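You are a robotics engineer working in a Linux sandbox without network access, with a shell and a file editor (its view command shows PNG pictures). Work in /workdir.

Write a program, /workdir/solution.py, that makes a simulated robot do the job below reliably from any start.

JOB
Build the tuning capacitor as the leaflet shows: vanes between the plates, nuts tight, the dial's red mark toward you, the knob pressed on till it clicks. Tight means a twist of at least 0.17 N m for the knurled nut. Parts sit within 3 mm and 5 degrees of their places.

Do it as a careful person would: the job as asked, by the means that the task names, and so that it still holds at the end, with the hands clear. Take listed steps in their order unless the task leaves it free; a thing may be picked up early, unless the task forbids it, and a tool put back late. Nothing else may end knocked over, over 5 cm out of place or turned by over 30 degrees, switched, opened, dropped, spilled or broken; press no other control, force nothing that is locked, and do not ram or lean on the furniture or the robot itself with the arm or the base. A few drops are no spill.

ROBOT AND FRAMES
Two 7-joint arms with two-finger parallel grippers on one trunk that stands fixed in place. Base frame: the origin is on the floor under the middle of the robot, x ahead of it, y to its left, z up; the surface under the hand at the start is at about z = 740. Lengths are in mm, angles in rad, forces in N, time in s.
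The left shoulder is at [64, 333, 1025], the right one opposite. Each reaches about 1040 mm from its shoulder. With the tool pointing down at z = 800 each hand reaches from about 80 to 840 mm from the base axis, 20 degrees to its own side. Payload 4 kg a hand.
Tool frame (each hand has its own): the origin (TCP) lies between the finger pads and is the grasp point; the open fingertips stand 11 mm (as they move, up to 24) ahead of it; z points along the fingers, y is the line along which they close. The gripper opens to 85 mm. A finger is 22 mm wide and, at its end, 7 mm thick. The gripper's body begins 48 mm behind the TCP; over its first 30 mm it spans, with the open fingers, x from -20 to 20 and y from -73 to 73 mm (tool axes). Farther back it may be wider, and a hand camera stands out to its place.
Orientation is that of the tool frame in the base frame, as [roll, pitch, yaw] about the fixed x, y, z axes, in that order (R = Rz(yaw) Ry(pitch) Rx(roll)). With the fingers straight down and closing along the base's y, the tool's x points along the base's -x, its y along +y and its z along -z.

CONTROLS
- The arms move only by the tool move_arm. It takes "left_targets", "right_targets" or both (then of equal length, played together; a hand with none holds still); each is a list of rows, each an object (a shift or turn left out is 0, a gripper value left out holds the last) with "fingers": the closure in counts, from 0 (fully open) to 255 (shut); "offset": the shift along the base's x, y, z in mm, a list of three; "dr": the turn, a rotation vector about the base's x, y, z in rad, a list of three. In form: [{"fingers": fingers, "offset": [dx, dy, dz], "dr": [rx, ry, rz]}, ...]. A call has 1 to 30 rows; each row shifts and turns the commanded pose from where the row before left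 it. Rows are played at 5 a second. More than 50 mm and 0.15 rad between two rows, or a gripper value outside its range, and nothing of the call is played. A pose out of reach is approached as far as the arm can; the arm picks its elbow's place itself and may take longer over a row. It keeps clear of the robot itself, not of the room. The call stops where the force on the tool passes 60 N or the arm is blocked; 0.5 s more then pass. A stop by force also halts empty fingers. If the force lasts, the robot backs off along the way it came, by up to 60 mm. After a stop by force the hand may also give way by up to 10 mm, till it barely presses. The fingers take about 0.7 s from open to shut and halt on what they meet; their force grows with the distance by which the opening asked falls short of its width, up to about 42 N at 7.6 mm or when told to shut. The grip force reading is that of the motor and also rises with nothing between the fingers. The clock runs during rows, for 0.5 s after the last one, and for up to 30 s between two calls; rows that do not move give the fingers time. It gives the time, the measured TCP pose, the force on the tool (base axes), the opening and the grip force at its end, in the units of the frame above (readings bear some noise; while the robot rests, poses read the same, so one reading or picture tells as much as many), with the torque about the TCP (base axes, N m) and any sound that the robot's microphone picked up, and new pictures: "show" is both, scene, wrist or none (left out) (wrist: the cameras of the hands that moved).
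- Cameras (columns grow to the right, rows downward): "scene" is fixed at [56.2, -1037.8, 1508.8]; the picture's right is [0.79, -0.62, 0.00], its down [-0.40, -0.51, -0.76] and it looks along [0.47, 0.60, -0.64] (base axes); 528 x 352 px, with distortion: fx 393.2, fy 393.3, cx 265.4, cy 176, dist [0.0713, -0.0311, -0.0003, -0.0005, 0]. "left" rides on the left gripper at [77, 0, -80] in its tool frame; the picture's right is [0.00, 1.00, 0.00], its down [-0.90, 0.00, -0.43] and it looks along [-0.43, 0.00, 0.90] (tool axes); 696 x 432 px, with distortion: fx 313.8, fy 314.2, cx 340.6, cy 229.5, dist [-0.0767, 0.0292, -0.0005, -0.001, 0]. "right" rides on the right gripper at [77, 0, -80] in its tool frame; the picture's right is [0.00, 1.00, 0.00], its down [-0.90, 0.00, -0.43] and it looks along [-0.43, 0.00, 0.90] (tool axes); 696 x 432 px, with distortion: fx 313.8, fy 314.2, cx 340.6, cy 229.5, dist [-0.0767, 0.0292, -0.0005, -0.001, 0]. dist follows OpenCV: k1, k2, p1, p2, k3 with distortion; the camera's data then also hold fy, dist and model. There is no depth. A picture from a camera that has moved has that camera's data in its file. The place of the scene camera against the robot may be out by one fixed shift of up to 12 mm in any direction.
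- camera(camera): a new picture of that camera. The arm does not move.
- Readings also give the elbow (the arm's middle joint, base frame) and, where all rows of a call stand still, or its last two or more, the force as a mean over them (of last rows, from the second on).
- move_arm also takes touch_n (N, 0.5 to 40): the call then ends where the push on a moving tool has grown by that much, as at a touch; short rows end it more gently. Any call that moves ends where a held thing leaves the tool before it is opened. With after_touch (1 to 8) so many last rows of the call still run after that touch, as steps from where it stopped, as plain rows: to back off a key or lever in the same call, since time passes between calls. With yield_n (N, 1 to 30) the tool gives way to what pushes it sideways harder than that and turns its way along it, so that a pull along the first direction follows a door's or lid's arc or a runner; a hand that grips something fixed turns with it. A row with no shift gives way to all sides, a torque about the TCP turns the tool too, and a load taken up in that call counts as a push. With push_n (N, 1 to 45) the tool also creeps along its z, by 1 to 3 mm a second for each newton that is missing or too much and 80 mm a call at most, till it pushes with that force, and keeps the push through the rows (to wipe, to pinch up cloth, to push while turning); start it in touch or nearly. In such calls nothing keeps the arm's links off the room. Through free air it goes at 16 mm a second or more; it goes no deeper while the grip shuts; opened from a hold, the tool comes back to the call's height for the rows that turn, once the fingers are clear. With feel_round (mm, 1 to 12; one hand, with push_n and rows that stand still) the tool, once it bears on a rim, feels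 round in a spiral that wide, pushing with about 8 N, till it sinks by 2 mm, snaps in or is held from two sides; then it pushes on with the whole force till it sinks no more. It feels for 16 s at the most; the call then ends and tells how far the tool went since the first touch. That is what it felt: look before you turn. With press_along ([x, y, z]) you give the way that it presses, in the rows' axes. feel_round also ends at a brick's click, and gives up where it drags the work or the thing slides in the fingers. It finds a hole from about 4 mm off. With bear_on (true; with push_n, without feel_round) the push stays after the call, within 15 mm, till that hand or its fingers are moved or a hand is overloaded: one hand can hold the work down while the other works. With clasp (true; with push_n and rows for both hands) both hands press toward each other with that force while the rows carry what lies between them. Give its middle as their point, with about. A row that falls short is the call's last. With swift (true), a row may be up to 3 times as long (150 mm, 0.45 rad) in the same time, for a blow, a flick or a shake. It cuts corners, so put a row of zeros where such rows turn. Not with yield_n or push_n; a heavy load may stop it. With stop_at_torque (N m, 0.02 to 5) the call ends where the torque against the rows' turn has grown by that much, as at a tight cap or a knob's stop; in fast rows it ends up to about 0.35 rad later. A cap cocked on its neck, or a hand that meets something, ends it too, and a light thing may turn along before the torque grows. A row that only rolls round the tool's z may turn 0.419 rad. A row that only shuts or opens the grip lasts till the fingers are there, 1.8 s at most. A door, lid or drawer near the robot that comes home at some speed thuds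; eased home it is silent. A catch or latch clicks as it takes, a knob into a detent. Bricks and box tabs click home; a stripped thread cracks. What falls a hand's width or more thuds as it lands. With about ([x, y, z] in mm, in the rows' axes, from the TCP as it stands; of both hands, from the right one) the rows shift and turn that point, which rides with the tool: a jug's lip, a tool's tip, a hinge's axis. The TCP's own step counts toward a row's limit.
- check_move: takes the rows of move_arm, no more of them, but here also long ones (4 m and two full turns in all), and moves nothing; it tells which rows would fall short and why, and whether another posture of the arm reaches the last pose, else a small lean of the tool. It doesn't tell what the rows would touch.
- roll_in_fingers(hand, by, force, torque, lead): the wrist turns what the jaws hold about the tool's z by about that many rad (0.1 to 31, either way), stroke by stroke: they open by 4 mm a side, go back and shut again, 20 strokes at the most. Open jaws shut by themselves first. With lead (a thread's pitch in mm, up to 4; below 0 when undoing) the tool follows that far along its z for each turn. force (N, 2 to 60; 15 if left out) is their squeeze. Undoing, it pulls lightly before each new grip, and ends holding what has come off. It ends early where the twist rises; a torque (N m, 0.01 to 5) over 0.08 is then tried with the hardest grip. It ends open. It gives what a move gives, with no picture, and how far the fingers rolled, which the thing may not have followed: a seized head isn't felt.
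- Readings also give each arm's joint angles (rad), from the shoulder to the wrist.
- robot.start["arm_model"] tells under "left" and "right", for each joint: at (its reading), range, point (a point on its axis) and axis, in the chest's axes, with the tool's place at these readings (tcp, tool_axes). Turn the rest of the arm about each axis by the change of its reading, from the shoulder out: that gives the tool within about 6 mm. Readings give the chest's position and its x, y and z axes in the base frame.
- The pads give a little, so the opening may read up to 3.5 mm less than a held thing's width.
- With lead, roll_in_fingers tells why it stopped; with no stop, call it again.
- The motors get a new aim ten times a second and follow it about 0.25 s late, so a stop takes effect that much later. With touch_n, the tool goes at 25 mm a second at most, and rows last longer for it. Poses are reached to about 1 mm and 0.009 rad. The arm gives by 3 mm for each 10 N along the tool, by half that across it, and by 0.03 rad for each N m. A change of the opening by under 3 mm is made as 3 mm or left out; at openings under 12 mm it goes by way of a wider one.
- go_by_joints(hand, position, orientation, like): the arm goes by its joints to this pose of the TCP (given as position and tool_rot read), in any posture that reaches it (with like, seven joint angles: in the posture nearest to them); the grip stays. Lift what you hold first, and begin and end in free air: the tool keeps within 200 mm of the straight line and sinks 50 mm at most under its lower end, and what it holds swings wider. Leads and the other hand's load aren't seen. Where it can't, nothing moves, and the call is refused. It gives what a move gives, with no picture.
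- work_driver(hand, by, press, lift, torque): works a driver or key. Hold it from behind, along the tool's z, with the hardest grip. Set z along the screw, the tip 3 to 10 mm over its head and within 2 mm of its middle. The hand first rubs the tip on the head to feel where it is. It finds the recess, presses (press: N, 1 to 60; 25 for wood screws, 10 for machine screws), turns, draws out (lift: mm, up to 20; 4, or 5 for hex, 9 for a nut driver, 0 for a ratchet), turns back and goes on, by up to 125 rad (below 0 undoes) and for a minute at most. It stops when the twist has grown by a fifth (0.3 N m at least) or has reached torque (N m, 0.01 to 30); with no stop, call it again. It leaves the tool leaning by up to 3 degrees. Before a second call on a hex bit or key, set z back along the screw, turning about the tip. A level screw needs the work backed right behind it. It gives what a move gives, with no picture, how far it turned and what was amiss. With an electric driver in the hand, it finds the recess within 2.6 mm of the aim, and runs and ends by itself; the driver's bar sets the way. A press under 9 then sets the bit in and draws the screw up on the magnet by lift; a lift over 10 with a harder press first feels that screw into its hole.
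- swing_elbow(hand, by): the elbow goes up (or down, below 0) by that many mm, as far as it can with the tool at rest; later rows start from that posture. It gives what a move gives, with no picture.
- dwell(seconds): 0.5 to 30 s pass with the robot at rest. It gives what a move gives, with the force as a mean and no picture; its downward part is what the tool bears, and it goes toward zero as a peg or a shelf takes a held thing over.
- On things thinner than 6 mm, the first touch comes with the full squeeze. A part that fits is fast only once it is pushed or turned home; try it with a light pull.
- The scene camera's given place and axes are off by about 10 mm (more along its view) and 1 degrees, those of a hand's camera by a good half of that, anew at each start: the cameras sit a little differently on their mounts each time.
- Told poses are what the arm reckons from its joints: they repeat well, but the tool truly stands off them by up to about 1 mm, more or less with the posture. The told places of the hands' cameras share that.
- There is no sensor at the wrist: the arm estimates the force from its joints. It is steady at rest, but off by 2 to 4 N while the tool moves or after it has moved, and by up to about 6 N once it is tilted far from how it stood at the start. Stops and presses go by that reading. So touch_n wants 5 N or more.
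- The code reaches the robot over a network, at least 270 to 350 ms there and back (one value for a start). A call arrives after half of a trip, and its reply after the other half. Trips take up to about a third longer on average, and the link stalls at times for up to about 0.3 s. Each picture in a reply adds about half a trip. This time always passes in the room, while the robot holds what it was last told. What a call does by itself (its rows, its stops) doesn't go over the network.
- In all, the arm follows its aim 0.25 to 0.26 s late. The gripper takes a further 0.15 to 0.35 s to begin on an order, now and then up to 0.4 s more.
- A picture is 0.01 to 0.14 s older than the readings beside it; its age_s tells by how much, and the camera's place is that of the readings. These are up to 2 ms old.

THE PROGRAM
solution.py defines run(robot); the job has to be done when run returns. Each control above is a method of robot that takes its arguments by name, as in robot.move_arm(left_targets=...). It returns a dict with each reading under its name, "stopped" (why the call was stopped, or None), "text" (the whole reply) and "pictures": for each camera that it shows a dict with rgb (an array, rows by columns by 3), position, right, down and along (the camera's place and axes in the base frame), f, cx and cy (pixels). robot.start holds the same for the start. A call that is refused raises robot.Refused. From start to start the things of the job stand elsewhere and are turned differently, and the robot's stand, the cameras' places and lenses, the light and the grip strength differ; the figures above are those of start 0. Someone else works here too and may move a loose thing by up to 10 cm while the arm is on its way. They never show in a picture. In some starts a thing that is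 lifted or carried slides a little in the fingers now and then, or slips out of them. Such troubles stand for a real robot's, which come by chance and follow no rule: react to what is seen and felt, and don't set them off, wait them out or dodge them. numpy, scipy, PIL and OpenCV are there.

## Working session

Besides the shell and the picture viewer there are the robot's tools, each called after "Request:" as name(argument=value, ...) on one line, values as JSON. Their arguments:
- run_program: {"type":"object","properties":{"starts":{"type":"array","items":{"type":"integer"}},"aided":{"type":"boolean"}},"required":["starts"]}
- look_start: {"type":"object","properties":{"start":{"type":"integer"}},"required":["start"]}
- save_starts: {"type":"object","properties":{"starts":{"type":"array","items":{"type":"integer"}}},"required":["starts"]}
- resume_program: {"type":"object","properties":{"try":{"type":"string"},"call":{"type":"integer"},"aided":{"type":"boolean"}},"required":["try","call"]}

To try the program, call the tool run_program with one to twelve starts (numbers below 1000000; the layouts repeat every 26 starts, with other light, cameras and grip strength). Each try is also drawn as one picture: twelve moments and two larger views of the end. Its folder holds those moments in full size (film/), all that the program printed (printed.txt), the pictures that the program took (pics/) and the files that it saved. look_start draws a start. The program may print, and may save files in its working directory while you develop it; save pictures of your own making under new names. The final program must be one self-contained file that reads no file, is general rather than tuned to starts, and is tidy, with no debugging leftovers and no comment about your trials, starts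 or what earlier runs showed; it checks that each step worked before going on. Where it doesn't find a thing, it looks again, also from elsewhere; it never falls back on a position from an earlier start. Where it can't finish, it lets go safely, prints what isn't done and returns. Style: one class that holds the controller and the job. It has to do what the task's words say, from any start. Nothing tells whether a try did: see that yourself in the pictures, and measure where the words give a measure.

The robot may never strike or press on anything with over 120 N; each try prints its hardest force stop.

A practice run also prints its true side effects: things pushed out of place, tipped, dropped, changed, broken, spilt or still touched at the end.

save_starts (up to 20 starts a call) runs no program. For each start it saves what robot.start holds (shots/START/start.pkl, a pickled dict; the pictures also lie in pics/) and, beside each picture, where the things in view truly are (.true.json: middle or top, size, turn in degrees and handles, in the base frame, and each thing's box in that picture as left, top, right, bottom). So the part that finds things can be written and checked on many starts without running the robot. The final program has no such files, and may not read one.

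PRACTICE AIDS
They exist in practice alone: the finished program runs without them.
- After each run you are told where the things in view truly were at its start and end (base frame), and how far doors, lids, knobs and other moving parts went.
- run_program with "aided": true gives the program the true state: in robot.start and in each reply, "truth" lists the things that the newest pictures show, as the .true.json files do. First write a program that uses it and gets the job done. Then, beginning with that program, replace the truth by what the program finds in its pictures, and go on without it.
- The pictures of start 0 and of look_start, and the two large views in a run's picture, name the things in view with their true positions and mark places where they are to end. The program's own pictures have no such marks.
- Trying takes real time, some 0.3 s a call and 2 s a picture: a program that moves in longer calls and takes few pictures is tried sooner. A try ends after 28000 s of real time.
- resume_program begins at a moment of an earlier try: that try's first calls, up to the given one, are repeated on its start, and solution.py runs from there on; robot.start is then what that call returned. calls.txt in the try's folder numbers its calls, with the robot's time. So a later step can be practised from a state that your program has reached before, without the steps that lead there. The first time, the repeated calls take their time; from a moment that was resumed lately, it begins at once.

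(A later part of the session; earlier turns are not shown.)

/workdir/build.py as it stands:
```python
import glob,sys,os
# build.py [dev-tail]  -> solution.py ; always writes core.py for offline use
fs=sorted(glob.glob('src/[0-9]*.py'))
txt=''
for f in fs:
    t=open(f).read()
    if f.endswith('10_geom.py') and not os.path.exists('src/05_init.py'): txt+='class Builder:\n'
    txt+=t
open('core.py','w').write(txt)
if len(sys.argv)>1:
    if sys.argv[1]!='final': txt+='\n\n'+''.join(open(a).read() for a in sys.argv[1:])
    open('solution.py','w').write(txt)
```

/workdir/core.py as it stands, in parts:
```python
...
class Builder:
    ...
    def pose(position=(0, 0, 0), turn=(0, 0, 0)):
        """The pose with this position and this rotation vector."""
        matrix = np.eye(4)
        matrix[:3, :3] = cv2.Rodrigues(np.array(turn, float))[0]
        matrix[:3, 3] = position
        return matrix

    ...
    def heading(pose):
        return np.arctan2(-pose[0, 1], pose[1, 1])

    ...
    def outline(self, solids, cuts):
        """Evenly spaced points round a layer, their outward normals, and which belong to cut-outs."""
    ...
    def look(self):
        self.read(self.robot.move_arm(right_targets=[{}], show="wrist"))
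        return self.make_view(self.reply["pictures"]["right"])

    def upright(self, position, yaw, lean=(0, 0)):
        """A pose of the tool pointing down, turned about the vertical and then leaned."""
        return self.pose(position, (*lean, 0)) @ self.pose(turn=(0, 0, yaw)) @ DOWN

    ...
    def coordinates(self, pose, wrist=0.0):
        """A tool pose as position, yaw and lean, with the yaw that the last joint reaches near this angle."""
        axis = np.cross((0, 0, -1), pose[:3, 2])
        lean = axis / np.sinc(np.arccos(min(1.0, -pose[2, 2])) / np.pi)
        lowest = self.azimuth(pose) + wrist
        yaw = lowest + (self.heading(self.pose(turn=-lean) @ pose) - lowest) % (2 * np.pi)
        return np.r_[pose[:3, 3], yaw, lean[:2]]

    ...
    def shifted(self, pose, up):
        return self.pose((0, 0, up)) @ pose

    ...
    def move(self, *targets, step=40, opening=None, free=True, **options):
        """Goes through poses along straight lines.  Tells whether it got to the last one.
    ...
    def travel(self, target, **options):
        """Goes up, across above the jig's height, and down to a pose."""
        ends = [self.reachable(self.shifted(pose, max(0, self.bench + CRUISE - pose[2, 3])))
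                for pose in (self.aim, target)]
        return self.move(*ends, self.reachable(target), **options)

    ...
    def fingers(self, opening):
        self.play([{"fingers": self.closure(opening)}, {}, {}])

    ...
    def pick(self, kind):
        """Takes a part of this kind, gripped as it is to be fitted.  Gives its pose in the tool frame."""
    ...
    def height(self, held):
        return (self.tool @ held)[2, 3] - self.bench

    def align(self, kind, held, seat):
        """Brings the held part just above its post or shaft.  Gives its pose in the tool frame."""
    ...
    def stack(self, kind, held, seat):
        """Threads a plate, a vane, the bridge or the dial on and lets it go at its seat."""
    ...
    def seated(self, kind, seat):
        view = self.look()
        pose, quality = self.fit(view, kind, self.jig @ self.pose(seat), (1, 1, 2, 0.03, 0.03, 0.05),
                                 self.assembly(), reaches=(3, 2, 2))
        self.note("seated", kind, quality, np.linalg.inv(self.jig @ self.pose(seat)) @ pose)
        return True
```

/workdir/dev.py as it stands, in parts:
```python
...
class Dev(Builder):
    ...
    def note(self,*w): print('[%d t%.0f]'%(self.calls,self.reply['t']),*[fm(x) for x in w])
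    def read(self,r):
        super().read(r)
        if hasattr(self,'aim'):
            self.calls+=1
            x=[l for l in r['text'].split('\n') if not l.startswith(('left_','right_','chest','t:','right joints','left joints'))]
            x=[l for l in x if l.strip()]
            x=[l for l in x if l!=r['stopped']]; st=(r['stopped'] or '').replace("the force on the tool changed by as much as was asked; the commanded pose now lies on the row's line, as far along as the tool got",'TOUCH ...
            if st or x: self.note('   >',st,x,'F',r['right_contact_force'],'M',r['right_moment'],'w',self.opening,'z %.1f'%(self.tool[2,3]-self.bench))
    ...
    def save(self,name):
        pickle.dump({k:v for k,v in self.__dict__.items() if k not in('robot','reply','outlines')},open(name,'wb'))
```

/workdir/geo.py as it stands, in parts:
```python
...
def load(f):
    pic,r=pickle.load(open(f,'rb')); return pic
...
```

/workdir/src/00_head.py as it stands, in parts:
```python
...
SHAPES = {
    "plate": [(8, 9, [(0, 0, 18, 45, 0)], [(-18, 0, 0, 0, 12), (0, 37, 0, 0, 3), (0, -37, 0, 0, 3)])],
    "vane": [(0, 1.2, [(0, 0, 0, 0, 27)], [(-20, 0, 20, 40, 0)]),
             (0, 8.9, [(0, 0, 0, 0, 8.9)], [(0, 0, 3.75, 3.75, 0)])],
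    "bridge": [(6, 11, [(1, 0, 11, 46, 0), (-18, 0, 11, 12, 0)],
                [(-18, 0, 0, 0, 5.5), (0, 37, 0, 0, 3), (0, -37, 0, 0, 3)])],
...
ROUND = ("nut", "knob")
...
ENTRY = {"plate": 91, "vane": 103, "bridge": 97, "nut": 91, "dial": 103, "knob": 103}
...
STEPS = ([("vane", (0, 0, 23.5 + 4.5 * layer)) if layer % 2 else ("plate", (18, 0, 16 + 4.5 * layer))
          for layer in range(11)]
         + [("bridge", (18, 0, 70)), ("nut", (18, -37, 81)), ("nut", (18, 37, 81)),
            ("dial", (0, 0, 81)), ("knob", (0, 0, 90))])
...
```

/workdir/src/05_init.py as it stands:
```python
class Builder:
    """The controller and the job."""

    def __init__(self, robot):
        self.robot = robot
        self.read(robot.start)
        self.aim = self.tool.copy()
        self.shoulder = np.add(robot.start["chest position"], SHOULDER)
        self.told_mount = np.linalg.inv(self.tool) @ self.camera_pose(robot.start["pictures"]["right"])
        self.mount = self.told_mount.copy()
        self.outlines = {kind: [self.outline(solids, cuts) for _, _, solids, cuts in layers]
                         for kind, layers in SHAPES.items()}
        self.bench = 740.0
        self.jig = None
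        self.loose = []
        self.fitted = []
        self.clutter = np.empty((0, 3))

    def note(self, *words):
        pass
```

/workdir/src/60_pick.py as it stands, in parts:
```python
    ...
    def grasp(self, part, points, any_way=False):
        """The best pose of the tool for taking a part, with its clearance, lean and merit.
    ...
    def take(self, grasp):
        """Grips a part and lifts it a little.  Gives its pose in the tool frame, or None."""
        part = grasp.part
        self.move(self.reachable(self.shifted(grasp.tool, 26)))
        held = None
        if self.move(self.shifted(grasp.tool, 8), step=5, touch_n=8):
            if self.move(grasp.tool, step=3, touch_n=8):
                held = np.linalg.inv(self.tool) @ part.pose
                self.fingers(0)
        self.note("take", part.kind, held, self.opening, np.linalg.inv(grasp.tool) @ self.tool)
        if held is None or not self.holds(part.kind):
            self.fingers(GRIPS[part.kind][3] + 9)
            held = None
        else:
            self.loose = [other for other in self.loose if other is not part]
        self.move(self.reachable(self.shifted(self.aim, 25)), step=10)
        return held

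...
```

View /workdir/start0/pics/000_scene.png

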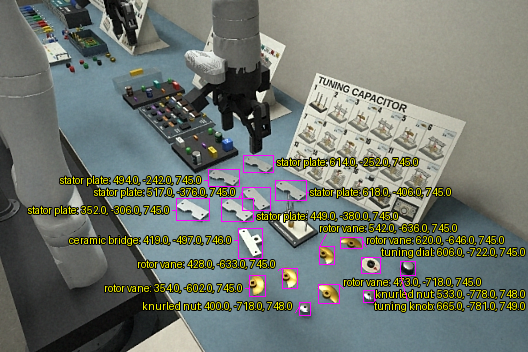

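```bash
cd /workdir && ls runs/011_start0 | head -80; ls runs/011_start0/film runs/011_start0/pics | head -30; tail -15 runs/011_start0/printed.txt; tail -5 runs/011_start0/calls.txt; cat shots/0/pics/*scene*.true.json | head -c 4000
```

```text
calls.txt
film
film.png
pics
printed.txt
solution.py
state.pkl
state102.pkl
state121.pkl
state140.pkl
state159.pkl
state178.pkl
state197.pkl
state216.pkl
state235.pkl
state254.pkl
state45.pkl
state64.pkl
state83.pkl
v002.pkl
v004.pkl
v006.pkl
v008.pkl
v010.pkl
v012.pkl
v014.pkl
v016.pkl
v018.pkl
v020.pkl
v022.pkl
v024.pkl
v026.pkl
v028.pkl
v036.pkl
v040.pkl
v045.pkl
v047.pkl
v055.pkl
v059.pkl
v064.pkl
v066.pkl
v074.pkl
v078.pkl
v083.pkl
v085.pkl
v093.pkl
v097.pkl
v102.pkl
v104.pkl
v112.pkl
v116.pkl
v121.pkl
v123.pkl
v131.pkl
v135.pkl
v140.pkl
v142.pkl
v150.pkl
v154.pkl
v159.pkl
v161.pkl
v169.pkl
v173.pkl
v178.pkl
v180.pkl
v188.pkl
v192.pkl
v197.pkl
v199.pkl
v207.pkl
v211.pkl
v216.pkl
v218.pkl
v226.pkl
v230.pkl
v235.pkl
v237.pkl
v245.pkl
v249.pkl
v254.pkl
runs/011_start0/film:
00_0s.png
01_22s.png
02_48s.png
03_74s.png
04_98s.png
05_122s.png
06_164s.png
07_203s.png
08_254s.png
09_316s.png
10_391s.png
11_461s.png

runs/011_start0/pics:
000_left.json
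000_left.png
000_right.json
000_right.png
000_scene.json
000_scene.png
002_right.json
002_right.png
005_right.json
005_right.png
007_right.json
007_right.png
010_right.json
010_right.png
013_right.json
[229 t415] lowered 82.62 [18.38 -0.08 82.62 -0.03 -0.04 -0.02]
[230 t416] in hand plate 0.89 [ 0.25  0.28 -0.71  0.77 -0.12  0.16]
[230 t416] threaded 81.83 [18.62  0.29 81.83  0.7  -0.1   0.17]
[232 t419] lowered 61.71 [18.65  0.11 61.71  0.74 -0.05  0.08]
[235 t424] seated plate 0.93 [-0.1   0.55 -1.4   0.63  0.66  0.4 ]
[237 t431] approach bridge [ 411.06 -495.8   739.79    0.      0.    169.67] [ 410.75 -495.82  739.6     0.      0.    169.59] 1.92 25.96 0.00 5
[241 t438] take bridge [  -0.37   -8.7    26.61 -127.2   127.34   -0.23] 40.90 [ 0.11  0.28 -0.11 -0.02 -0.    0.06]
[245 t447] in hand bridge 0.95 [-0.11 -0.41 -0.68  0.19  0.69  0.08]
[245 t447] jig 0.90 [ 0.2  -0.58  0.    0.    0.   -0.01]
[247 t450] aligned [ 0.04 -0.09  0.46 -0.18  0.21 -0.02]
[248 t453] lowered 83.33 [18.07 -0.43 83.33 -0.21  0.06  0.  ]
[249 t454] in hand bridge 0.95 [-0.03  0.14 -0.2   0.14  0.13  0.02]
[249 t454] threaded 83.33 [18.12 -0.43 83.33 -0.19  0.24  0.07]
[251 t457] lowered 70.92 [18.11  0.04 70.92  0.16  0.25  0.14]
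[254 t461] seated bridge 0.98 [ 0.13 -0.32 -1.    0.28 -0.28 -0.09]
250 455.3 s move_arm
251 456.8 s move_arm
252 458.6 s move_arm
253 460.1 s move_arm
254 461.1 s move_arm
{"time_s": 0.0, "things": [{"name": "stator plate", "centre": [449.0, -380.0, 745.0], "size": [90.0, 36.0, 9.0], "yaw": -79.0, "tilt": 0, "foot_top_z": [740.0, 749.0], "box": [221, 198, 253, 221]}, {"name": "rotor vane", "centre": [428.0, -633.0, 745.0], "size": [54.0, 36.0, 9.0], "yaw": -116.0, "tilt": 0, "foot_top_z": [740.0, 749.0], "box": [282, 268, 297, 288]}, {"name": "stator plate", "centre": [352.0, -306.0, 745.0], "size": [90.0, 36.0, 9.0], "yaw": -72.0, "tilt": 0, "foot_top_z": [740.0, 749.0], "box": [176, 198, 209, 220]}, {"name": "rotor vane", "centre": [354.0, -602.0, 745.0], "size": [54.0, 36.0, 9.0], "yaw": -122.0, "tilt": 0, "foot_top_z": [740.0, 749.0], "box": [249, 275, 265, 296]}, {"name": "stator plate", "centre": [517.0, -376.0, 745.0], "size": [90.0, 36.0, 9.0], "yaw": -92.0, "tilt": 0, "foot_top_z": [740.0, 749.0], "box": [242, 187, 270, 210]}, {"name": "rotor vane", "centre": [542.0, -636.0, 745.0], "size": [54.0, 36.0, 9.0], "yaw": -112.0, "tilt": 0, "foot_top_z": [740.0, 749.0], "box": [319, 246, 334, 264]}, {"name": "stator plate", "centre": [494.0, -242.0, 745.0], "size": [90.0, 36.0, 9.0], "yaw": -67.0, "tilt": 0, "foot_top_z": [740.0, 749.0], "box": [208, 169, 239, 186]}, {"name": "rotor vane", "centre": [473.0, -718.0, 745.0], "size": [54.0, 36.0, 9.0], "yaw": -86.0, "tilt": 0, "foot_top_z": [740.0, 749.0], "box": [318, 284, 339, 303]}, {"name": "stator plate", "centre": [618.0, -406.0, 745.0], "size": [90.0, 36.0, 9.0], "yaw": -80.0, "tilt": 0, "foot_top_z": [740.0, 749.0], "box": [275, 180, 306, 200]}, {"name": "rotor vane", "centre": [620.0, -646.0, 745.0], "size": [54.0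, 36.0, 9.0], "yaw": -57.0, "tilt": 0, "foot_top_z": [740.0, 749.0], "box": [340, 237, 362, 248]}, {"name": "stator plate", "centre": [614.0, -252.0, 745.0], "size": [90.0, 36.0, 9.0], "yaw": -74.0, "tilt": 0, "foot_top_z": [740.0, 749.0], "box": [243, 155, 273, 172]}, {"name": "ceramic bridge", "centre": [419.0, -497.0, 746.0], "size": [92.0, 41.0, 11.0], "yaw": 80.0, "tilt": 0, "foot_top_z": [740.0, 751.0], "box": [238, 228, 262, 258]}, {"name": "tuning dial", "centre": [606.0, -722.0, 745.0], "size": [44.0, 44.0, 9.0], "yaw": 2.0, "tilt": 0, "foot_top_z": [740.0, 749.0], "box": [361, 257, 380, 273]}, {"name": "knurled nut", "centre": [400.0, -718.0, 748.0], "size": [24.0, 24.0, 16.0], "yaw": 102.0, "tilt": 0, "foot_top_z": [740.0, 756.0], "box": [299, 302, 310, 315]}, {"name": "knurled nut", "centre": [533.0, -778.0, 748.0], "size": [24.0, 24.0, 16.0], "yaw": 104.0, "tilt": 0, "foot_top_z": [740.0, 756.0], "box": [363, 290, 374, 302]}, {"name": "tuning knob", "centre": [665.0, -781.0, 749.0], "size": [28.0, 28.0, 18.0], "yaw": 20.0, "tilt": 0, "foot_top_z": [740.0, 758.0], "box": [400, 261, 415, 275]}]}
```

```bash
cd /workdir && cat > tail_n.py <<'EOF'


def run(robot):
    b=Dev.__new__(Dev); b.robot=robot
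    b.__dict__.update(pickle.load(open('/workdir/runs/011_start0/state254.pkl','rb')))
    b.outlines={k:[b.outline(s,c) for _,_,s,c in L] for k,L in SHAPES.items()}
    b.calls-=1; b.read(robot.start)
    kind,seat=STEPS[12]
    held=b.pick(kind)
    # tool yaw 90 at seat
    want=b.jig@b.upright((0,0,0),np.radians(120))
    part=want@held
    held=held@b.pose(turn=(0,0,b.heading(b.jig)-b.heading(part)))
    b.travel(b.jig @ b.pose((*seat[:2], ENTRY[kind] + 15)) @ np.linalg.inv(held))
    b.held=held; b.save('state%d.pkl'%b.calls)
    held=b.align(kind,held,seat)
    b.held=held; b.save('state%d.pkl'%b.calls)
    b.move(b.shifted(b.aim,-10),step=1,touch_n=6,free=False)
    b.note('down',b.height(held),np.linalg.inv(b.jig)@b.tool@held)
    b.look()
    b.save('state%d.pkl'%b.calls)
    r=robot.roll_in_fingers(hand='right',by=6.3,force=15,torque=0.25,lead=0.8); print(r['text']); b.read(r)
    b.note('rolled',b.height(held),np.linalg.inv(b.jig)@b.tool@held)
    b.look()
    b.save('state%d.pkl'%b.calls)
EOF
python3 build.py dev.py tail_n.py
```

```text
(no output)
```

Request:
resume_program(try="011_start0", call=254)

```text
start 0: the program ran to its end; ended at 518 s after 16 calls; force stops 0; side effects: none; picture: runs/012_start0/film.png
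truly, at the start (base frame, mm): stator plate middle [449.0, -380.0, 745.0], turned -79.0 degrees; rotor vane middle [428.0, -633.0, 745.0], turned -116.0 degrees; stator plate middle [352.0, -306.0, 745.0], turned -72.0 degrees; rotor vane middle [354.0, -602.0, 745.0], turned -122.0 degrees; stator plate middle [517.0, -376.0, 745.0], turned -92.0 degrees; rotor vane middle [542.0, -636.0, 745.0], turned -112.0 degrees; stator plate middle [494.0, -242.0, 745.0], turned -67.0 degrees; rotor vane middle [473.0, -718.0, 745.0], turned -86.0 degrees; stator plate middle [618.0, -406.0, 745.0], turned -80.0 degrees; rotor vane middle [620.0, -646.0, 745.0], turned -57.0 degrees; stator plate middle [614.0, -252.0, 745.0], turned -74.0 degrees; ceramic bridge middle [419.0, -497.0, 746.0], turned 80.0 degrees; tuning dial middle [606.0, -722.0, 745.0], turned 2.0 degrees; knurled nut middle [400.0, -718.0, 748.0], turned 102.0 degrees; knurled nut middle [533.0, -778.0, 748.0], turned 104.0 degrees; tuning knob middle [665.0, -781.0, 749.0], turned 20.0 degrees
truly, at the end (base frame, mm): stator plate middle [543.0, -520.0, 778.0], turned -90.0 degrees; rotor vane middle [533.0, -520.0, 781.0], turned -91.0 degrees; stator plate middle [543.0, -520.0, 787.0], turned -90.0 degrees; rotor vane middle [534.0, -520.0, 799.0], turned -90.0 degrees; stator plate middle [543.0, -520.0, 760.0], turned -90.0 degrees; rotor vane middle [534.0, -520.0, 772.0], turned -90.0 degrees; stator plate middle [543.0, -520.0, 796.0], turned -90.0 degrees; rotor vane middle [533.0, -520.0, 808.0], turned -90.0 degrees; stator plate middle [543.0, -520.0, 769.0], turned -90.0 degrees; rotor vane middle [533.0, -520.0, 790.0], turned -90.0 degrees; stator plate middle [543.0, -520.0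, 805.0], turned -90.0 degrees; ceramic bridge middle [534.0, -520.0, 815.0], turned -90.0 degrees; tuning dial middle [606.0, -722.0, 745.0], turned 2.0 degrees; knurled nut middle [543.0, -557.0, 833.0], turned 129.0 degrees; knurled nut middle [533.0, -778.0, 748.0], turned 104.0 degrees; tuning knob middle [665.0, -781.0, 749.0], turned 20.0 degrees
[256 t465] approach nut [ 399.89 -718.38  739.66    0.      0.      0.  ] [ 399.58 -718.25  739.56    0.      0.      0.  ] 1.76 50.00 0.00 4
[260 t472] take nut [   0.69   -0.23   31.35 -127.25  127.28   -0.23] 23.60 [-0.55  0.28  0.5  -0.09 -0.    0.13]
[264 t478] in hand nut 0.94 [-0.25  0.08 -0.02 -1.29 -0.65  0.13]
[264 t478] jig 0.77 [ 0.54  0.08  0.    0.    0.   -0.05]
[266 t481] aligned [ 0.43  0.32  0.15 -0.27 -0.39 -0.22]
[267 t484]    > stopped in row 9: TOUCH () F (0.60 4.50 0.90) M (-0.80 0.18 -0.09) w 23.60 z 115.9
[267 t484] down 84.54 [ 17.95 -36.9   84.54   0.11   0.36   0.18]
t: 516.8
left_position: [376.2, 177.5, 1125.3]
left_tool_rot: [-3.141, 0.0, -3.142]
left_contact_force: [-1.6, 1.4, 2.5]
left_mean force: [-1.62, 1.42, 2.51]
left_moment: [-0.15, -0.17, -0.28]
left_gripper_width: 85.1
left_grasp_force: 0.0
left_joint angles: [0.581, 0.084, 0.154, 1.517, -0.014, 1.541, 2.712]
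left_elbow: [93.0, 315.1, 1444.0]
right_position: [543.0, -557.2, 854.8]
right_tool_rot: [3.14, 0.032, -1.068]
right_contact_force: [-1.2, 0.8, 0.2]
right_mean force: [-1.07, 0.86, 0.41]
right_moment: [-0.08, -0.16, -0.15]
right_gripper_width: 35.5
right_grasp_force: 0.0
right_joint angles: [-0.379, 0.73, 0.127, 1.433, -0.12, 1.014, -0.527]
right_elbow: [318.9, -439.0, 1337.8]
chest position: [-0.1, 0.0, 1024.8]
chest axes: [[1.0, 0.0, 0.0], [0.0, 1.0, 0.0], [0.0, 0.0, 1.0]]
fingers rolled: 6.301
strokes: 4
[269 t517]    >  (fingers rolled: 6.301 strokes: 4) F (-1.20 0.80 0.20) M (-0.08 -0.16 -0.15) w 35.50 z 115.0
[269 t517] rolled 83.65 [ 17.8  -36.69  83.65   0.32   0.47  -1.19]
```

```bash
cd /workdir && ls runs/012_start0; tail -4 runs/012_start0/calls.txt; cat > tail_n.py <<'EOF'


def load(robot,f):
    b=Dev.__new__(Dev); b.robot=robot
    b.__dict__.update(pickle.load(open('/workdir/runs/'+f,'rb')))
    b.outlines={k:[b.outline(s,c) for _,_,s,c in L] for k,L in SHAPES.items()}
    b.calls-=1; b.read(robot.start)
    return b
def run(robot):
    b=load(robot,'012_start0/state270.pkl')
    held=b.held
    for i in range(3):
        r=robot.roll_in_fingers(hand='right',by=31,force=15,torque=0.25,lead=0.8); b.read(r)
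        print({k:v for k,v in r.items() if not k.startswith(('left','right','chest','text'))})
        b.note('rolled',b.height(held),np.linalg.inv(b.jig)@b.tool@held)
        b.look()
        b.save('state%d.pkl'%b.calls)
        if r['stopped']: break
EOF
python3 build.py dev.py tail_n.py
```

```text
calls.txt
film
film.png
pics
printed.txt
solution.py
state262.pkl
state266.pkl
state268.pkl
state270.pkl
v256.pkl
v264.pkl
v268.pkl
v270.pkl
267 483.5 s move_arm
268 484.6 s move_arm
269 516.8 s roll_in_fingers
270 517.8 s move_arm
```

Request:
resume_program(try="012_start0", call=270)

```text
start 0: the program ran to its end; ended at 683 s after 6 calls; force stops 0; side effects: none; picture: runs/013_start0/film.png
truly, at the start (base frame, mm): stator plate middle [449.0, -380.0, 745.0], turned -79.0 degrees; rotor vane middle [428.0, -633.0, 745.0], turned -116.0 degrees; stator plate middle [352.0, -306.0, 745.0], turned -72.0 degrees; rotor vane middle [354.0, -602.0, 745.0], turned -122.0 degrees; stator plate middle [517.0, -376.0, 745.0], turned -92.0 degrees; rotor vane middle [542.0, -636.0, 745.0], turned -112.0 degrees; stator plate middle [494.0, -242.0, 745.0], turned -67.0 degrees; rotor vane middle [473.0, -718.0, 745.0], turned -86.0 degrees; stator plate middle [618.0, -406.0, 745.0], turned -80.0 degrees; rotor vane middle [620.0, -646.0, 745.0], turned -57.0 degrees; stator plate middle [614.0, -252.0, 745.0], turned -74.0 degrees; ceramic bridge middle [419.0, -497.0, 746.0], turned 80.0 degrees; tuning dial middle [606.0, -722.0, 745.0], turned 2.0 degrees; knurled nut middle [400.0, -718.0, 748.0], turned 102.0 degrees; knurled nut middle [533.0, -778.0, 748.0], turned 104.0 degrees; tuning knob middle [665.0, -781.0, 749.0], turned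 20.0 degrees
truly, at the end (base frame, mm): stator plate middle [543.0, -520.0, 778.0], turned -90.0 degrees; rotor vane middle [533.0, -520.0, 781.0], turned -91.0 degrees; stator plate middle [543.0, -520.0, 787.0], turned -90.0 degrees; rotor vane middle [534.0, -520.0, 799.0], turned -90.0 degrees; stator plate middle [543.0, -520.0, 760.0], turned -90.0 degrees; rotor vane middle [534.0, -520.0, 772.0], turned -90.0 degrees; stator plate middle [543.0, -520.0, 796.0], turned -90.0 degrees; rotor vane middle [533.0, -520.0, 808.0], turned -90.0 degrees; stator plate middle [543.0, -520.0, 769.0], turned -90.0 degrees; rotor vane middle [533.0, -520.0, 790.0], turned -90.0 degrees; stator plate middle [543.0, -520.0, 805.0], turned -90.0 degrees; ceramic bridge middle [534.0, -520.0, 815.0], turned -90.0 degrees; tuning dial middle [606.0, -722.0, 745.0], turned 2.0 degrees; knurled nut middle [543.0, -557.0, 829.0], turned 13.0 degrees; knurled nut middle [533.0, -778.0, 748.0], turned 104.0 degrees; tuning knob middle [665.0, -781.0, 749.0], turned 20.0 degrees
[271 t580]    >  (fingers rolled: 15.359 strokes: 6) F (-0.20 0.40 0.30) M (-0.19 0.01 -0.13) w 35.50 z 114.2
{'stopped': None, 't': 580.1, 'fingers rolled': 15.359, 'strokes': 6, 'pictures': {}}
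[271 t580] rolled 82.87 [  17.45  -35.94   82.87   -1.37    4.06 -161.08]
[273 t654]    >  (fingers rolled: 15.708 strokes: 6) F (-0.50 2.60 -0.20) M (-0.51 -0.03 -0.06) w 35.50 z 113.4
{'stopped': None, 't': 654.0, 'fingers rolled': 15.708, 'strokes': 6, 'pictures': {}}
[273 t654] rolled 82.07 [  18.    -36.48   82.07   -0.44    4.08 -160.96]
[275 t682]    > the twist at the wrist rose to the torque asked for (fingers rolled: 2.269 strokes: 3 stopped: the twist at the wrist rose to the torque asked for) F (-0.30 -0.50 1.10) M (-0.07 -0.03 -0.20) w 35.50 z 113.9
{'stopped': 'the twist at the wrist rose to the torque asked for', 't': 681.5, 'fingers rolled': 2.269, 'strokes': 3, 'pictures': {}}
[275 t682] rolled 82.55 [ 18.12 -36.41  82.55   0.18   1.56 -73.3 ]
```

```bash
cd /workdir && cat >> dev.py <<'EOF'
def load(robot,f):
    b=Dev.__new__(Dev); b.robot=robot
    b.__dict__.update(pickle.load(open('/workdir/runs/'+f,'rb')))
    b.outlines={k:[b.outline(s,c) for _,_,s,c in L] for k,L in SHAPES.items()}
    b.calls-=1; b.read(robot.start)
    return b
EOF
cat > tail_n.py <<'EOF'
def run(robot):
    b=load(robot,'013_start0/state276.pkl')
    held=b.held
    print([ (t['name'],{k:v for k,v in t.items() if k!='box'}) for t in robot.start.get('truth',[]) if 'nut' in t['name']])
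    b.fingers(0)
    def st(tag):
        r=b.reply
        print(tag,'yaw %.3f'%b.heading(b.tool),'M',r['right_moment'],'F',r['right_contact_force'],'w',b.opening,r['stopped'],[ (k,v) for k,v in r.items() if 'sound' in k or 'heard' in k],[ (t['centre'],t['yaw']) for t in r.get('truth',[]) if 'nut' in t['name']])
    st('grip')
    for i in range(16):
        b.read(robot.move_arm(right_targets=[{'dr':[0,0,-0.04 if i>7 else -0.01]},{},{}],show='wrist' if i%4==3 else 'none')); st('tw')
EOF
python3 build.py dev.py tail_n.py
```

```text
(no output)
```

Request:
resume_program(try="013_start0", call=276, aided=true)

```text
start 0: the program ran to its end; ended at 708 s after 17 calls; force stops 0; side effects: tc nut1 is still touched; picture: runs/014_start0/film.png
truly, at the start (base frame, mm): stator plate middle [449.0, -380.0, 745.0], turned -79.0 degrees; rotor vane middle [428.0, -633.0, 745.0], turned -116.0 degrees; stator plate middle [352.0, -306.0, 745.0], turned -72.0 degrees; rotor vane middle [354.0, -602.0, 745.0], turned -122.0 degrees; stator plate middle [517.0, -376.0, 745.0], turned -92.0 degrees; rotor vane middle [542.0, -636.0, 745.0], turned -112.0 degrees; stator plate middle [494.0, -242.0, 745.0], turned -67.0 degrees; rotor vane middle [473.0, -718.0, 745.0], turned -86.0 degrees; stator plate middle [618.0, -406.0, 745.0], turned -80.0 degrees; rotor vane middle [620.0, -646.0, 745.0], turned -57.0 degrees; stator plate middle [614.0, -252.0, 745.0], turned -74.0 degrees; ceramic bridge middle [419.0, -497.0, 746.0], turned 80.0 degrees; tuning dial middle [606.0, -722.0, 745.0], turned 2.0 degrees; knurled nut middle [400.0, -718.0, 748.0], turned 102.0 degrees; knurled nut middle [533.0, -778.0, 748.0], turned 104.0 degrees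; tuning knob middle [665.0, -781.0, 749.0], turned 20.0 degrees
truly, at the end (base frame, mm): stator plate middle [543.0, -520.0, 778.0], turned -90.0 degrees; rotor vane middle [533.0, -520.0, 781.0], turned -91.0 degrees; stator plate middle [543.0, -520.0, 787.0], turned -90.0 degrees; rotor vane middle [534.0, -520.0, 799.0], turned -90.0 degrees; stator plate middle [543.0, -520.0, 760.0], turned -90.0 degrees; rotor vane middle [534.0, -520.0, 772.0], turned -90.0 degrees; stator plate middle [543.0, -520.0, 796.0], turned -90.0 degrees; rotor vane middle [533.0, -520.0, 808.0], turned -90.0 degrees; stator plate middle [543.0, -520.0, 769.0], turned -90.0 degrees; rotor vane middle [533.0, -520.0, 790.0], turned -90.0 degrees; stator plate middle [543.0, -520.0, 805.0], turned -90.0 degrees; ceramic bridge middle [534.0, -520.0, 815.0], turned -90.0 degrees; tuning dial middle [606.0, -722.0, 745.0], turned 2.0 degrees; knurled nut middle [543.0, -557.0, 829.0], turned 12.0 degrees; knurled nut middle [533.0, -778.0, 748.0], turned 104.0 degrees; tuning knob middle [665.0, -781.0, 749.0], turned 20.0 degrees
 0, 'foot_top_z': [821.0, 837.0]}), ('knurled nut', {'name': 'knurled nut', 'centre': [533.0, -778.0, 748.0], 'size': [24.0, 24.0, 16.0], 'yaw': 104.0, 'tilt': 0, 'foot_top_z': [740.0, 756.0]})]
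grip yaw 0.815 M [-0.21, -0.19, -0.13] F [-1.2, 0.0, 2.7] w 23.6 None [] [([543.0, -557.0, 829.0], 13.0), ([533.0, -778.0, 748.0], 104.0)]
tw yaw 0.812 M [-0.02, -0.03, -0.02] F [0.1, -1.4, 1.3] w 23.6 None [] [([543.0, -557.0, 829.0], 13.0), ([533.0, -778.0, 748.0], 104.0)]
tw yaw 0.800 M [-0.14, -0.16, -0.04] F [-0.1, -1.3, 1.5] w 23.6 None [] [([543.0, -557.0, 829.0], 13.0), ([533.0, -778.0, 748.0], 104.0)]
tw yaw 0.789 M [0.11, -0.02, 0.1] F [-0.3, -1.5, 1.0] w 23.6 None [] [([543.0, -557.0, 829.0], 13.0), ([533.0, -778.0, 748.0], 104.0)]
tw yaw 0.779 M [-0.18, -0.19, 0.13] F [-1.3, -0.3, 0.9] w 23.6 None [] [([543.0, -557.0, 829.0], 13.0), ([533.0, -778.0, 748.0], 104.0)]
tw yaw 0.774 M [0.03, -0.04, 0.16] F [-1.5, -0.2, 2.0] w 23.6 None [] [([543.0, -557.0, 829.0], 13.0), ([533.0, -778.0, 748.0], 104.0)]
tw yaw 0.763 M [-0.28, -0.16, 0.16] F [-1.3, -0.2, 1.5] w 23.6 None [] [([543.0, -557.0, 829.0], 13.0), ([533.0, -778.0, 748.0], 104.0)]
tw yaw 0.751 M [-0.35, -0.14, 0.18] F [-1.6, 0.5, 1.8] w 23.6 None [] [([543.0, -557.0, 829.0], 13.0), ([533.0, -778.0, 748.0], 104.0)]
tw yaw 0.740 M [-0.02, 0.02, 0.17] F [-0.5, -0.2, 1.5] w 23.6 None [] [([543.0, -557.0, 829.0], 12.0), ([533.0, -778.0, 748.0], 104.0)]
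tw yaw 0.702 M [-0.15, 0.12, 0.19] F [-0.4, 1.5, 2.4] w 23.9 None [] [([543.0, -557.0, 829.0], 12.0), ([533.0, -778.0, 748.0], 104.0)]
tw yaw 0.657 M [-0.17, 0.15, 0.19] F [0.2, 1.8, 1.8] w 23.9 None [] [([543.0, -557.0, 829.0], 12.0), ([533.0, -778.0, 748.0], 104.0)]
tw yaw 0.620 M [-0.51, 0.03, 0.16] F [-0.3, 3.2, 1.8] w 23.9 None [] [([543.0, -557.0, 829.0], 12.0), ([533.0, -778.0, 748.0], 104.0)]
tw yaw 0.578 M [-0.37, 0.04, 0.0] F [0.4, 3.8, 2.2] w 23.9 None [] [([543.0, -557.0, 829.0], 12.0), ([533.0, -778.0, 748.0], 104.0)]
tw yaw 0.536 M [-0.51, 0.28, 0.04] F [0.4, 3.8, 1.8] w 23.9 None [] [([543.0, -557.0, 829.0], 12.0), ([533.0, -778.0, 748.0], 104.0)]
tw yaw 0.498 M [-0.82, 0.08, -0.07] F [1.4, 3.7, 1.4] w 23.9 None [] [([543.0, -557.0, 829.0], 12.0), ([533.0, -778.0, 748.0], 104.0)]
tw yaw 0.453 M [-0.33, 0.23, 0.11] F [1.5, 2.4, 2.8] w 23.6 None [] [([543.0, -557.0, 829.0], 12.0), ([533.0, -778.0, 748.0], 104.0)]
tw yaw 0.414 M [-0.74, 0.18, 0.06] F [1.8, 3.0, 1.5] w 23.6 None [] [([543.0, -557.0, 829.0], 12.0), ([533.0, -778.0, 748.0], 104.0)]
```

```bash
cd /workdir && cat > tail_n.py <<'EOF'
def run(robot):
    b=load(robot,'013_start0/state276.pkl')
    held=b.held
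    def st(tag):
        r=b.reply
        print(tag,'yaw %.3f'%b.heading(b.tool),'M',r['right_moment'],'w',b.opening,[ (t['centre'],t['yaw']) for t in r.get('truth',[]) if 'nut' in t['name']][:1])
    for tq in (0.2,0.25,0.3,0.4,0.6,1.0):
        b.read(robot.roll_in_fingers(hand='right',by=3,force=15,torque=tq,lead=0.8))
        b.look(); st(tq)
EOF
python3 build.py dev.py tail_n.py
```

```text
(no output)
```

Request:
resume_program(try="013_start0", call=276, aided=true)

```text
start 0: the program ran to its end; ended at 841 s after 12 calls; force stops 0; side effects: none; picture: runs/015_start0/film.png
truly, at the start (base frame, mm): stator plate middle [449.0, -380.0, 745.0], turned -79.0 degrees; rotor vane middle [428.0, -633.0, 745.0], turned -116.0 degrees; stator plate middle [352.0, -306.0, 745.0], turned -72.0 degrees; rotor vane middle [354.0, -602.0, 745.0], turned -122.0 degrees; stator plate middle [517.0, -376.0, 745.0], turned -92.0 degrees; rotor vane middle [542.0, -636.0, 745.0], turned -112.0 degrees; stator plate middle [494.0, -242.0, 745.0], turned -67.0 degrees; rotor vane middle [473.0, -718.0, 745.0], turned -86.0 degrees; stator plate middle [618.0, -406.0, 745.0], turned -80.0 degrees; rotor vane middle [620.0, -646.0, 745.0], turned -57.0 degrees; stator plate middle [614.0, -252.0, 745.0], turned -74.0 degrees; ceramic bridge middle [419.0, -497.0, 746.0], turned 80.0 degrees; tuning dial middle [606.0, -722.0, 745.0], turned 2.0 degrees; knurled nut middle [400.0, -718.0, 748.0], turned 102.0 degrees; knurled nut middle [533.0, -778.0, 748.0], turned 104.0 degrees; tuning knob middle [665.0, -781.0, 749.0], turned 20.0 degrees
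truly, at the end (base frame, mm): stator plate middle [543.0, -520.0, 778.0], turned -90.0 degrees; rotor vane middle [533.0, -520.0, 781.0], turned -91.0 degrees; stator plate middle [543.0, -520.0, 787.0], turned -90.0 degrees; rotor vane middle [534.0, -520.0, 799.0], turned -90.0 degrees; stator plate middle [543.0, -520.0, 760.0], turned -90.0 degrees; rotor vane middle [534.0, -520.0, 772.0], turned -90.0 degrees; stator plate middle [543.0, -520.0, 796.0], turned -90.0 degrees; rotor vane middle [533.0, -520.0, 808.0], turned -90.0 degrees; stator plate middle [543.0, -520.0, 769.0], turned -90.0 degrees; rotor vane middle [533.0, -520.0, 790.0], turned -90.0 degrees; stator plate middle [543.0, -520.0, 805.0], turned -90.0 degrees; ceramic bridge middle [534.0, -520.0, 815.0], turned -90.0 degrees; tuning dial middle [606.0, -722.0, 745.0], turned 2.0 degrees; knurled nut middle [543.0, -557.0, 829.0], turned 11.0 degrees; knurled nut middle [533.0, -778.0, 748.0], turned 104.0 degrees; tuning knob middle [665.0, -781.0, 749.0], turned 20.0 degrees
[277 t694]    > the twist at the wrist rose to the torque asked for (fingers rolled: 0.0 strokes: 2 stopped: the twist at the wrist rose to the torque asked for) F (-0.30 -1.10 -0.10) M (0.05 0.12 -0.08) w 35.50 z 113.5
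0.2 yaw 0.811 M [0.03, 0.15, -0.06] w 35.5 [([543.0, -557.0, 829.0], 13.0)]
[279 t707]    > the twist at the wrist rose to the torque asked for (fingers rolled: 0.017 strokes: 2 stopped: the twist at the wrist rose to the torque asked for) F (0.50 1.90 -0.20) M (-0.30 0.10 0.02) w 35.50 z 113.5
0.25 yaw 0.779 M [-0.28, 0.06, -0.01] w 35.5 [([543.0, -557.0, 829.0], 13.0)]
[281 t743]    > the twist at the wrist rose to the torque asked for (fingers rolled: 1.902 strokes: 5 stopped: the twist at the wrist rose to the torque asked for) F (-1.40 2.00 1.00) M (-0.48 -0.13 -0.05) w 35.50 z 114.6
0.3 yaw 1.602 M [-0.5, -0.13, -0.05] w 35.5 [([543.0, -557.0, 829.0], 12.0)]
[283 t784]    >  (fingers rolled: 3.002 strokes: 5) F (-1.10 2.50 0.80) M (-0.39 0.01 -0.08) w 35.50 z 114.7
0.4 yaw 0.712 M [-0.35, 0.0, -0.07] w 35.5 [([543.0, -557.0, 829.0], 12.0)]
[285 t805]    >  (fingers rolled: 3.002 strokes: 2) F (0.20 3.00 1.40) M (-0.60 0.10 -0.02) w 35.90 z 115.0
0.6 yaw -0.197 M [-0.64, 0.08, -0.04] w 35.9 [([543.0, -557.0, 829.0], 11.0)]
[287 t839]    > it turns too hard, or the strokes slip, at about 0.47 N m (fingers rolled: 1.257 strokes: 4 stopped: it turns too hard, or the strokes slip, at about 0.47 N m) F (0.70 -0.30 1.10) M (-0.06 0.06 -0.13) w 35.50 z 115.2
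1.0 yaw -0.145 M [0.0, 0.09, -0.14] w 35.5 [([543.0, -557.0, 829.0], 11.0)]
```

```bash
cd /workdir && python3 - <<'EOF'
s=open('src/60_pick.py').read()
s=s.replace("""            if self.move(grasp.tool, step=3, touch_n=8):
                held = np.linalg.inv(self.tool) @ part.pose
""","""            if self.move(grasp.tool, step=3, touch_n=8):
                if part.kind in ROUND:
                    part.pose = self.pose(part.pose[:3, 3], (0, 0, self.coordinates(self.tool)[3] - np.pi / 2))
                held = np.linalg.inv(self.tool) @ part.pose
""")
open('src/60_pick.py','w').write(s)
EOF
cat > tail_n.py <<'EOF'
def run(robot):
    b=load(robot,'013_start0/state276.pkl')
    b.aim=b.tool.copy()
    b.move(b.shifted(b.aim, b.bench + 145 - b.aim[2, 3]), step=15)
    kind,seat=STEPS[12]
    b.seated(kind,seat)
    b.fitted.append(SimpleNamespace(kind=kind,pose=b.jig@b.pose(seat)))
    kind,seat=STEPS[13]
    held=b.pick(kind)
    b.travel(b.jig @ b.pose((*seat[:2], ENTRY[kind] + 15)) @ np.linalg.inv(held))
    held=b.align(kind,held,seat)
    b.move(b.shifted(b.aim,-10),step=1,touch_n=6,free=False)
    b.note('down',b.height(held),np.linalg.inv(b.jig)@b.tool@held)
    for i in range(5):
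        r=robot.roll_in_fingers(hand='right',by=31,force=15,torque=0.25,lead=0.8); b.read(r)
        if r['stopped']: break
    b.aim=b.tool.copy()
    b.move(b.shifted(b.aim, b.bench + 145 - b.aim[2, 3]), step=15)
    b.seated(kind,seat)
    b.fitted.append(SimpleNamespace(kind=kind,pose=b.jig@b.pose(seat)))
    b.save('state%d.pkl'%b.calls)
    kind,seat=STEPS[14]
    held=b.pick(kind)
    if not b.stack(kind,held,seat): return
    b.seated(kind,seat)
    b.fitted.append(SimpleNamespace(kind=kind,pose=b.jig@b.pose(seat)))
    b.save('state%d.pkl'%b.calls)
    kind,seat=STEPS[15]
    held=b.pick(kind)
    b.travel(b.jig @ b.pose((*seat[:2], ENTRY[kind] + 15)) @ np.linalg.inv(held))
    held=b.align(kind,held,seat)
    b.held=held; b.save('state%d.pkl'%b.calls)
    b.move(b.shifted(b.aim,-16),step=1,touch_n=6,free=False)
    b.note('down',b.height(held),np.linalg.inv(b.jig)@b.tool@held)
    b.look(); b.save('state%d.pkl'%b.calls)
EOF
python3 build.py dev.py tail_n.py
```

```text
(no output)
```

Request:
resume_program(try="013_start0", call=276)

```text
start 0: the program ran to its end; ended at 1092 s after 114 calls; force stops 0; side effects: tc knob is still touched; picture: runs/016_start0/film.png
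truly, at the start (base frame, mm): stator plate middle [449.0, -380.0, 745.0], turned -79.0 degrees; rotor vane middle [428.0, -633.0, 745.0], turned -116.0 degrees; stator plate middle [352.0, -306.0, 745.0], turned -72.0 degrees; rotor vane middle [354.0, -602.0, 745.0], turned -122.0 degrees; stator plate middle [517.0, -376.0, 745.0], turned -92.0 degrees; rotor vane middle [542.0, -636.0, 745.0], turned -112.0 degrees; stator plate middle [494.0, -242.0, 745.0], turned -67.0 degrees; rotor vane middle [473.0, -718.0, 745.0], turned -86.0 degrees; stator plate middle [618.0, -406.0, 745.0], turned -80.0 degrees; rotor vane middle [620.0, -646.0, 745.0], turned -57.0 degrees; stator plate middle [614.0, -252.0, 745.0], turned -74.0 degrees; ceramic bridge middle [419.0, -497.0, 746.0], turned 80.0 degrees; tuning dial middle [606.0, -722.0, 745.0], turned 2.0 degrees; knurled nut middle [400.0, -718.0, 748.0], turned 102.0 degrees; knurled nut middle [533.0, -778.0, 748.0], turned 104.0 degrees; tuning knob middle [665.0, -781.0, 749.0], turned 20.0 degrees
truly, at the end (base frame, mm): stator plate middle [543.0, -520.0, 778.0], turned -90.0 degrees; rotor vane middle [533.0, -520.0, 781.0], turned -91.0 degrees; stator plate middle [543.0, -520.0, 787.0], turned -90.0 degrees; rotor vane middle [534.0, -520.0, 799.0], turned -90.0 degrees; stator plate middle [543.0, -520.0, 760.0], turned -90.0 degrees; rotor vane middle [534.0, -520.0, 772.0], turned -90.0 degrees; stator plate middle [543.0, -520.0, 796.0], turned -90.0 degrees; stator plate middle [543.0, -520.0, 769.0], turned -90.0 degrees; rotor vane middle [533.0, -520.0, 790.0], turned -90.0 degrees; stator plate middle [543.0, -520.0, 805.0], turned -90.0 degrees; ceramic bridge middle [534.0, -520.0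, 815.0], turned -90.0 degrees; tuning dial middle [525.0, -520.0, 825.0], turned -88.0 degrees; knurled nut middle [543.0, -557.0, 829.0], turned 13.0 degrees; knurled nut middle [543.0, -483.0, 829.0], turned 43.0 degrees; tuning knob middle [525.0, -520.0, 841.0], turned -31.0 degrees; tuning capacitor leaflet middle [811.0, -491.0, 873.0], turned -76.0 degrees
3  0.12 -0.13]
[328 t962]    > stopped in row 8: TOUCH () F (-1.40 0.70 3.60) M (-0.07 -0.03 -0.04) w 18.10 z 129.6
[328 t962] lowered 99.74 [-0.08 -1.83 99.74 -0.12  0.09  0.13]
[331 t970]    > stopped in row 4: TOUCH () F (-1.40 0.40 2.20) M (-0.08 -0.01 -0.05) w 18.10 z 129.6
[331 t970] lowered 99.74 [ 0.32 -1.23 99.74 -0.12  0.09  0.13]
[334 t979]    > stopped in row 5: TOUCH () F (-0.90 2.40 1.30) M (-0.13 0.00 -0.03) w 18.10 z 129.2
[334 t979] lowered 99.34 [ 0.44 -0.95 99.34  0.05 -0.14  0.13]
[337 t987]    > stopped in row 4: TOUCH () F (-1.50 3.10 0.90) M (-0.22 -0.21 -0.07) w 18.10 z 128.8
[337 t987] lowered 98.94 [ 0.33 -0.61 98.94 -0.07 -0.31  0.25]
[340 t996]    > stopped in row 4: TOUCH () F (-0.20 4.90 1.90) M (-0.34 -0.10 -0.11) w 18.10 z 128.7
[340 t996] lowered 98.84 [ 0.21 -0.74 98.84  0.05 -0.08  0.36]
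[341 t997] in hand dial 0.78 [ 0.06 -0.07  0.23  0.97 -0.13  0.14]
[341 t997] threaded 99.28 [ 0.18 -1.04 99.28  0.98 -0.24  0.48]
[344 t1000] in hand dial 0.81 [-0.    0.07 -0.13 -0.05 -0.29 -0.62]
[344 t1000] jig 0.97 [ 0.2  -0.52  0.    0.    0.    0.  ]
[346 t1003] aligned [-0.15  0.29 -0.34  0.    0.05  0.26]
[347 t1007] lowered 84.74 [ 0.62  1.24 84.74  0.18 -0.01 -0.14]
[350 t1014] lowered 84.64 [ 0.59  1.3  84.64  0.29 -0.14 -0.13]
[353 t1022] lowered 83.84 [ 0.62  1.4  83.84  0.29 -0.02 -0.19]
[354 t1023] in hand dial 0.76 [-0.11  0.15 -0.    0.41  0.32 -0.48]
[354 t1023] threaded 83.83 [ 0.52  1.49 83.83  0.58  0.29 -0.62]
[356 t1026] lowered 83.83 [ 0.41  1.6  83.83  0.41  0.31 -0.74]
[359 t1033] lowered 84.23 [ 0.51  1.6  84.23  0.41  0.31 -0.74]
[362 t1041] lowered 85.63 [ 0.91  1.1  85.63  0.41  0.31 -0.74]
[365 t1045] seated dial 0.82 [ 0.31 -0.14 -0.78 -0.29 -0.41 -0.  ]
[367 t1050] approach knob [ 665.51 -780.01  739.73    0.      0.      0.  ] [ 665.39 -780.9   739.72    0.      0.      0.  ] 1.80 50.00 0.08 1
[371 t1057] take knob [   0.33    0.04   28.92 -124.93  124.93   -5.91] 27.60 [-0.55 -0.    0.42  0.11 -0.16  0.09]
[378 t1070] approach knob [ 584.87 -720.11  739.79    0.      0.     49.91] [ 585.01 -720.72  739.78    0.      0.     49.91] 1.68 50.00 0.00 1
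[382 t1077] take knob [   0.26   -0.34   28.02 -127.27  127.27    0.03] 27.60 [ 0.09  0.43 -0.21 -0.02 -0.    0.13]
[386 t1084] in hand knob 0.52 [-0.18  1.32 -2.33  0.47 -0.19  0.62]
[386 t1084] jig 1.00 [ 0.14 -0.57  0.    0.    0.   -0.  ]
[388 t1086] aligned [ 0.01  0.45  0.65 -0.16  0.04  0.09]
[389 t1090] down 90.55 [ 0.43  0.1  90.55 -0.04  0.11 -0.1 ]
```

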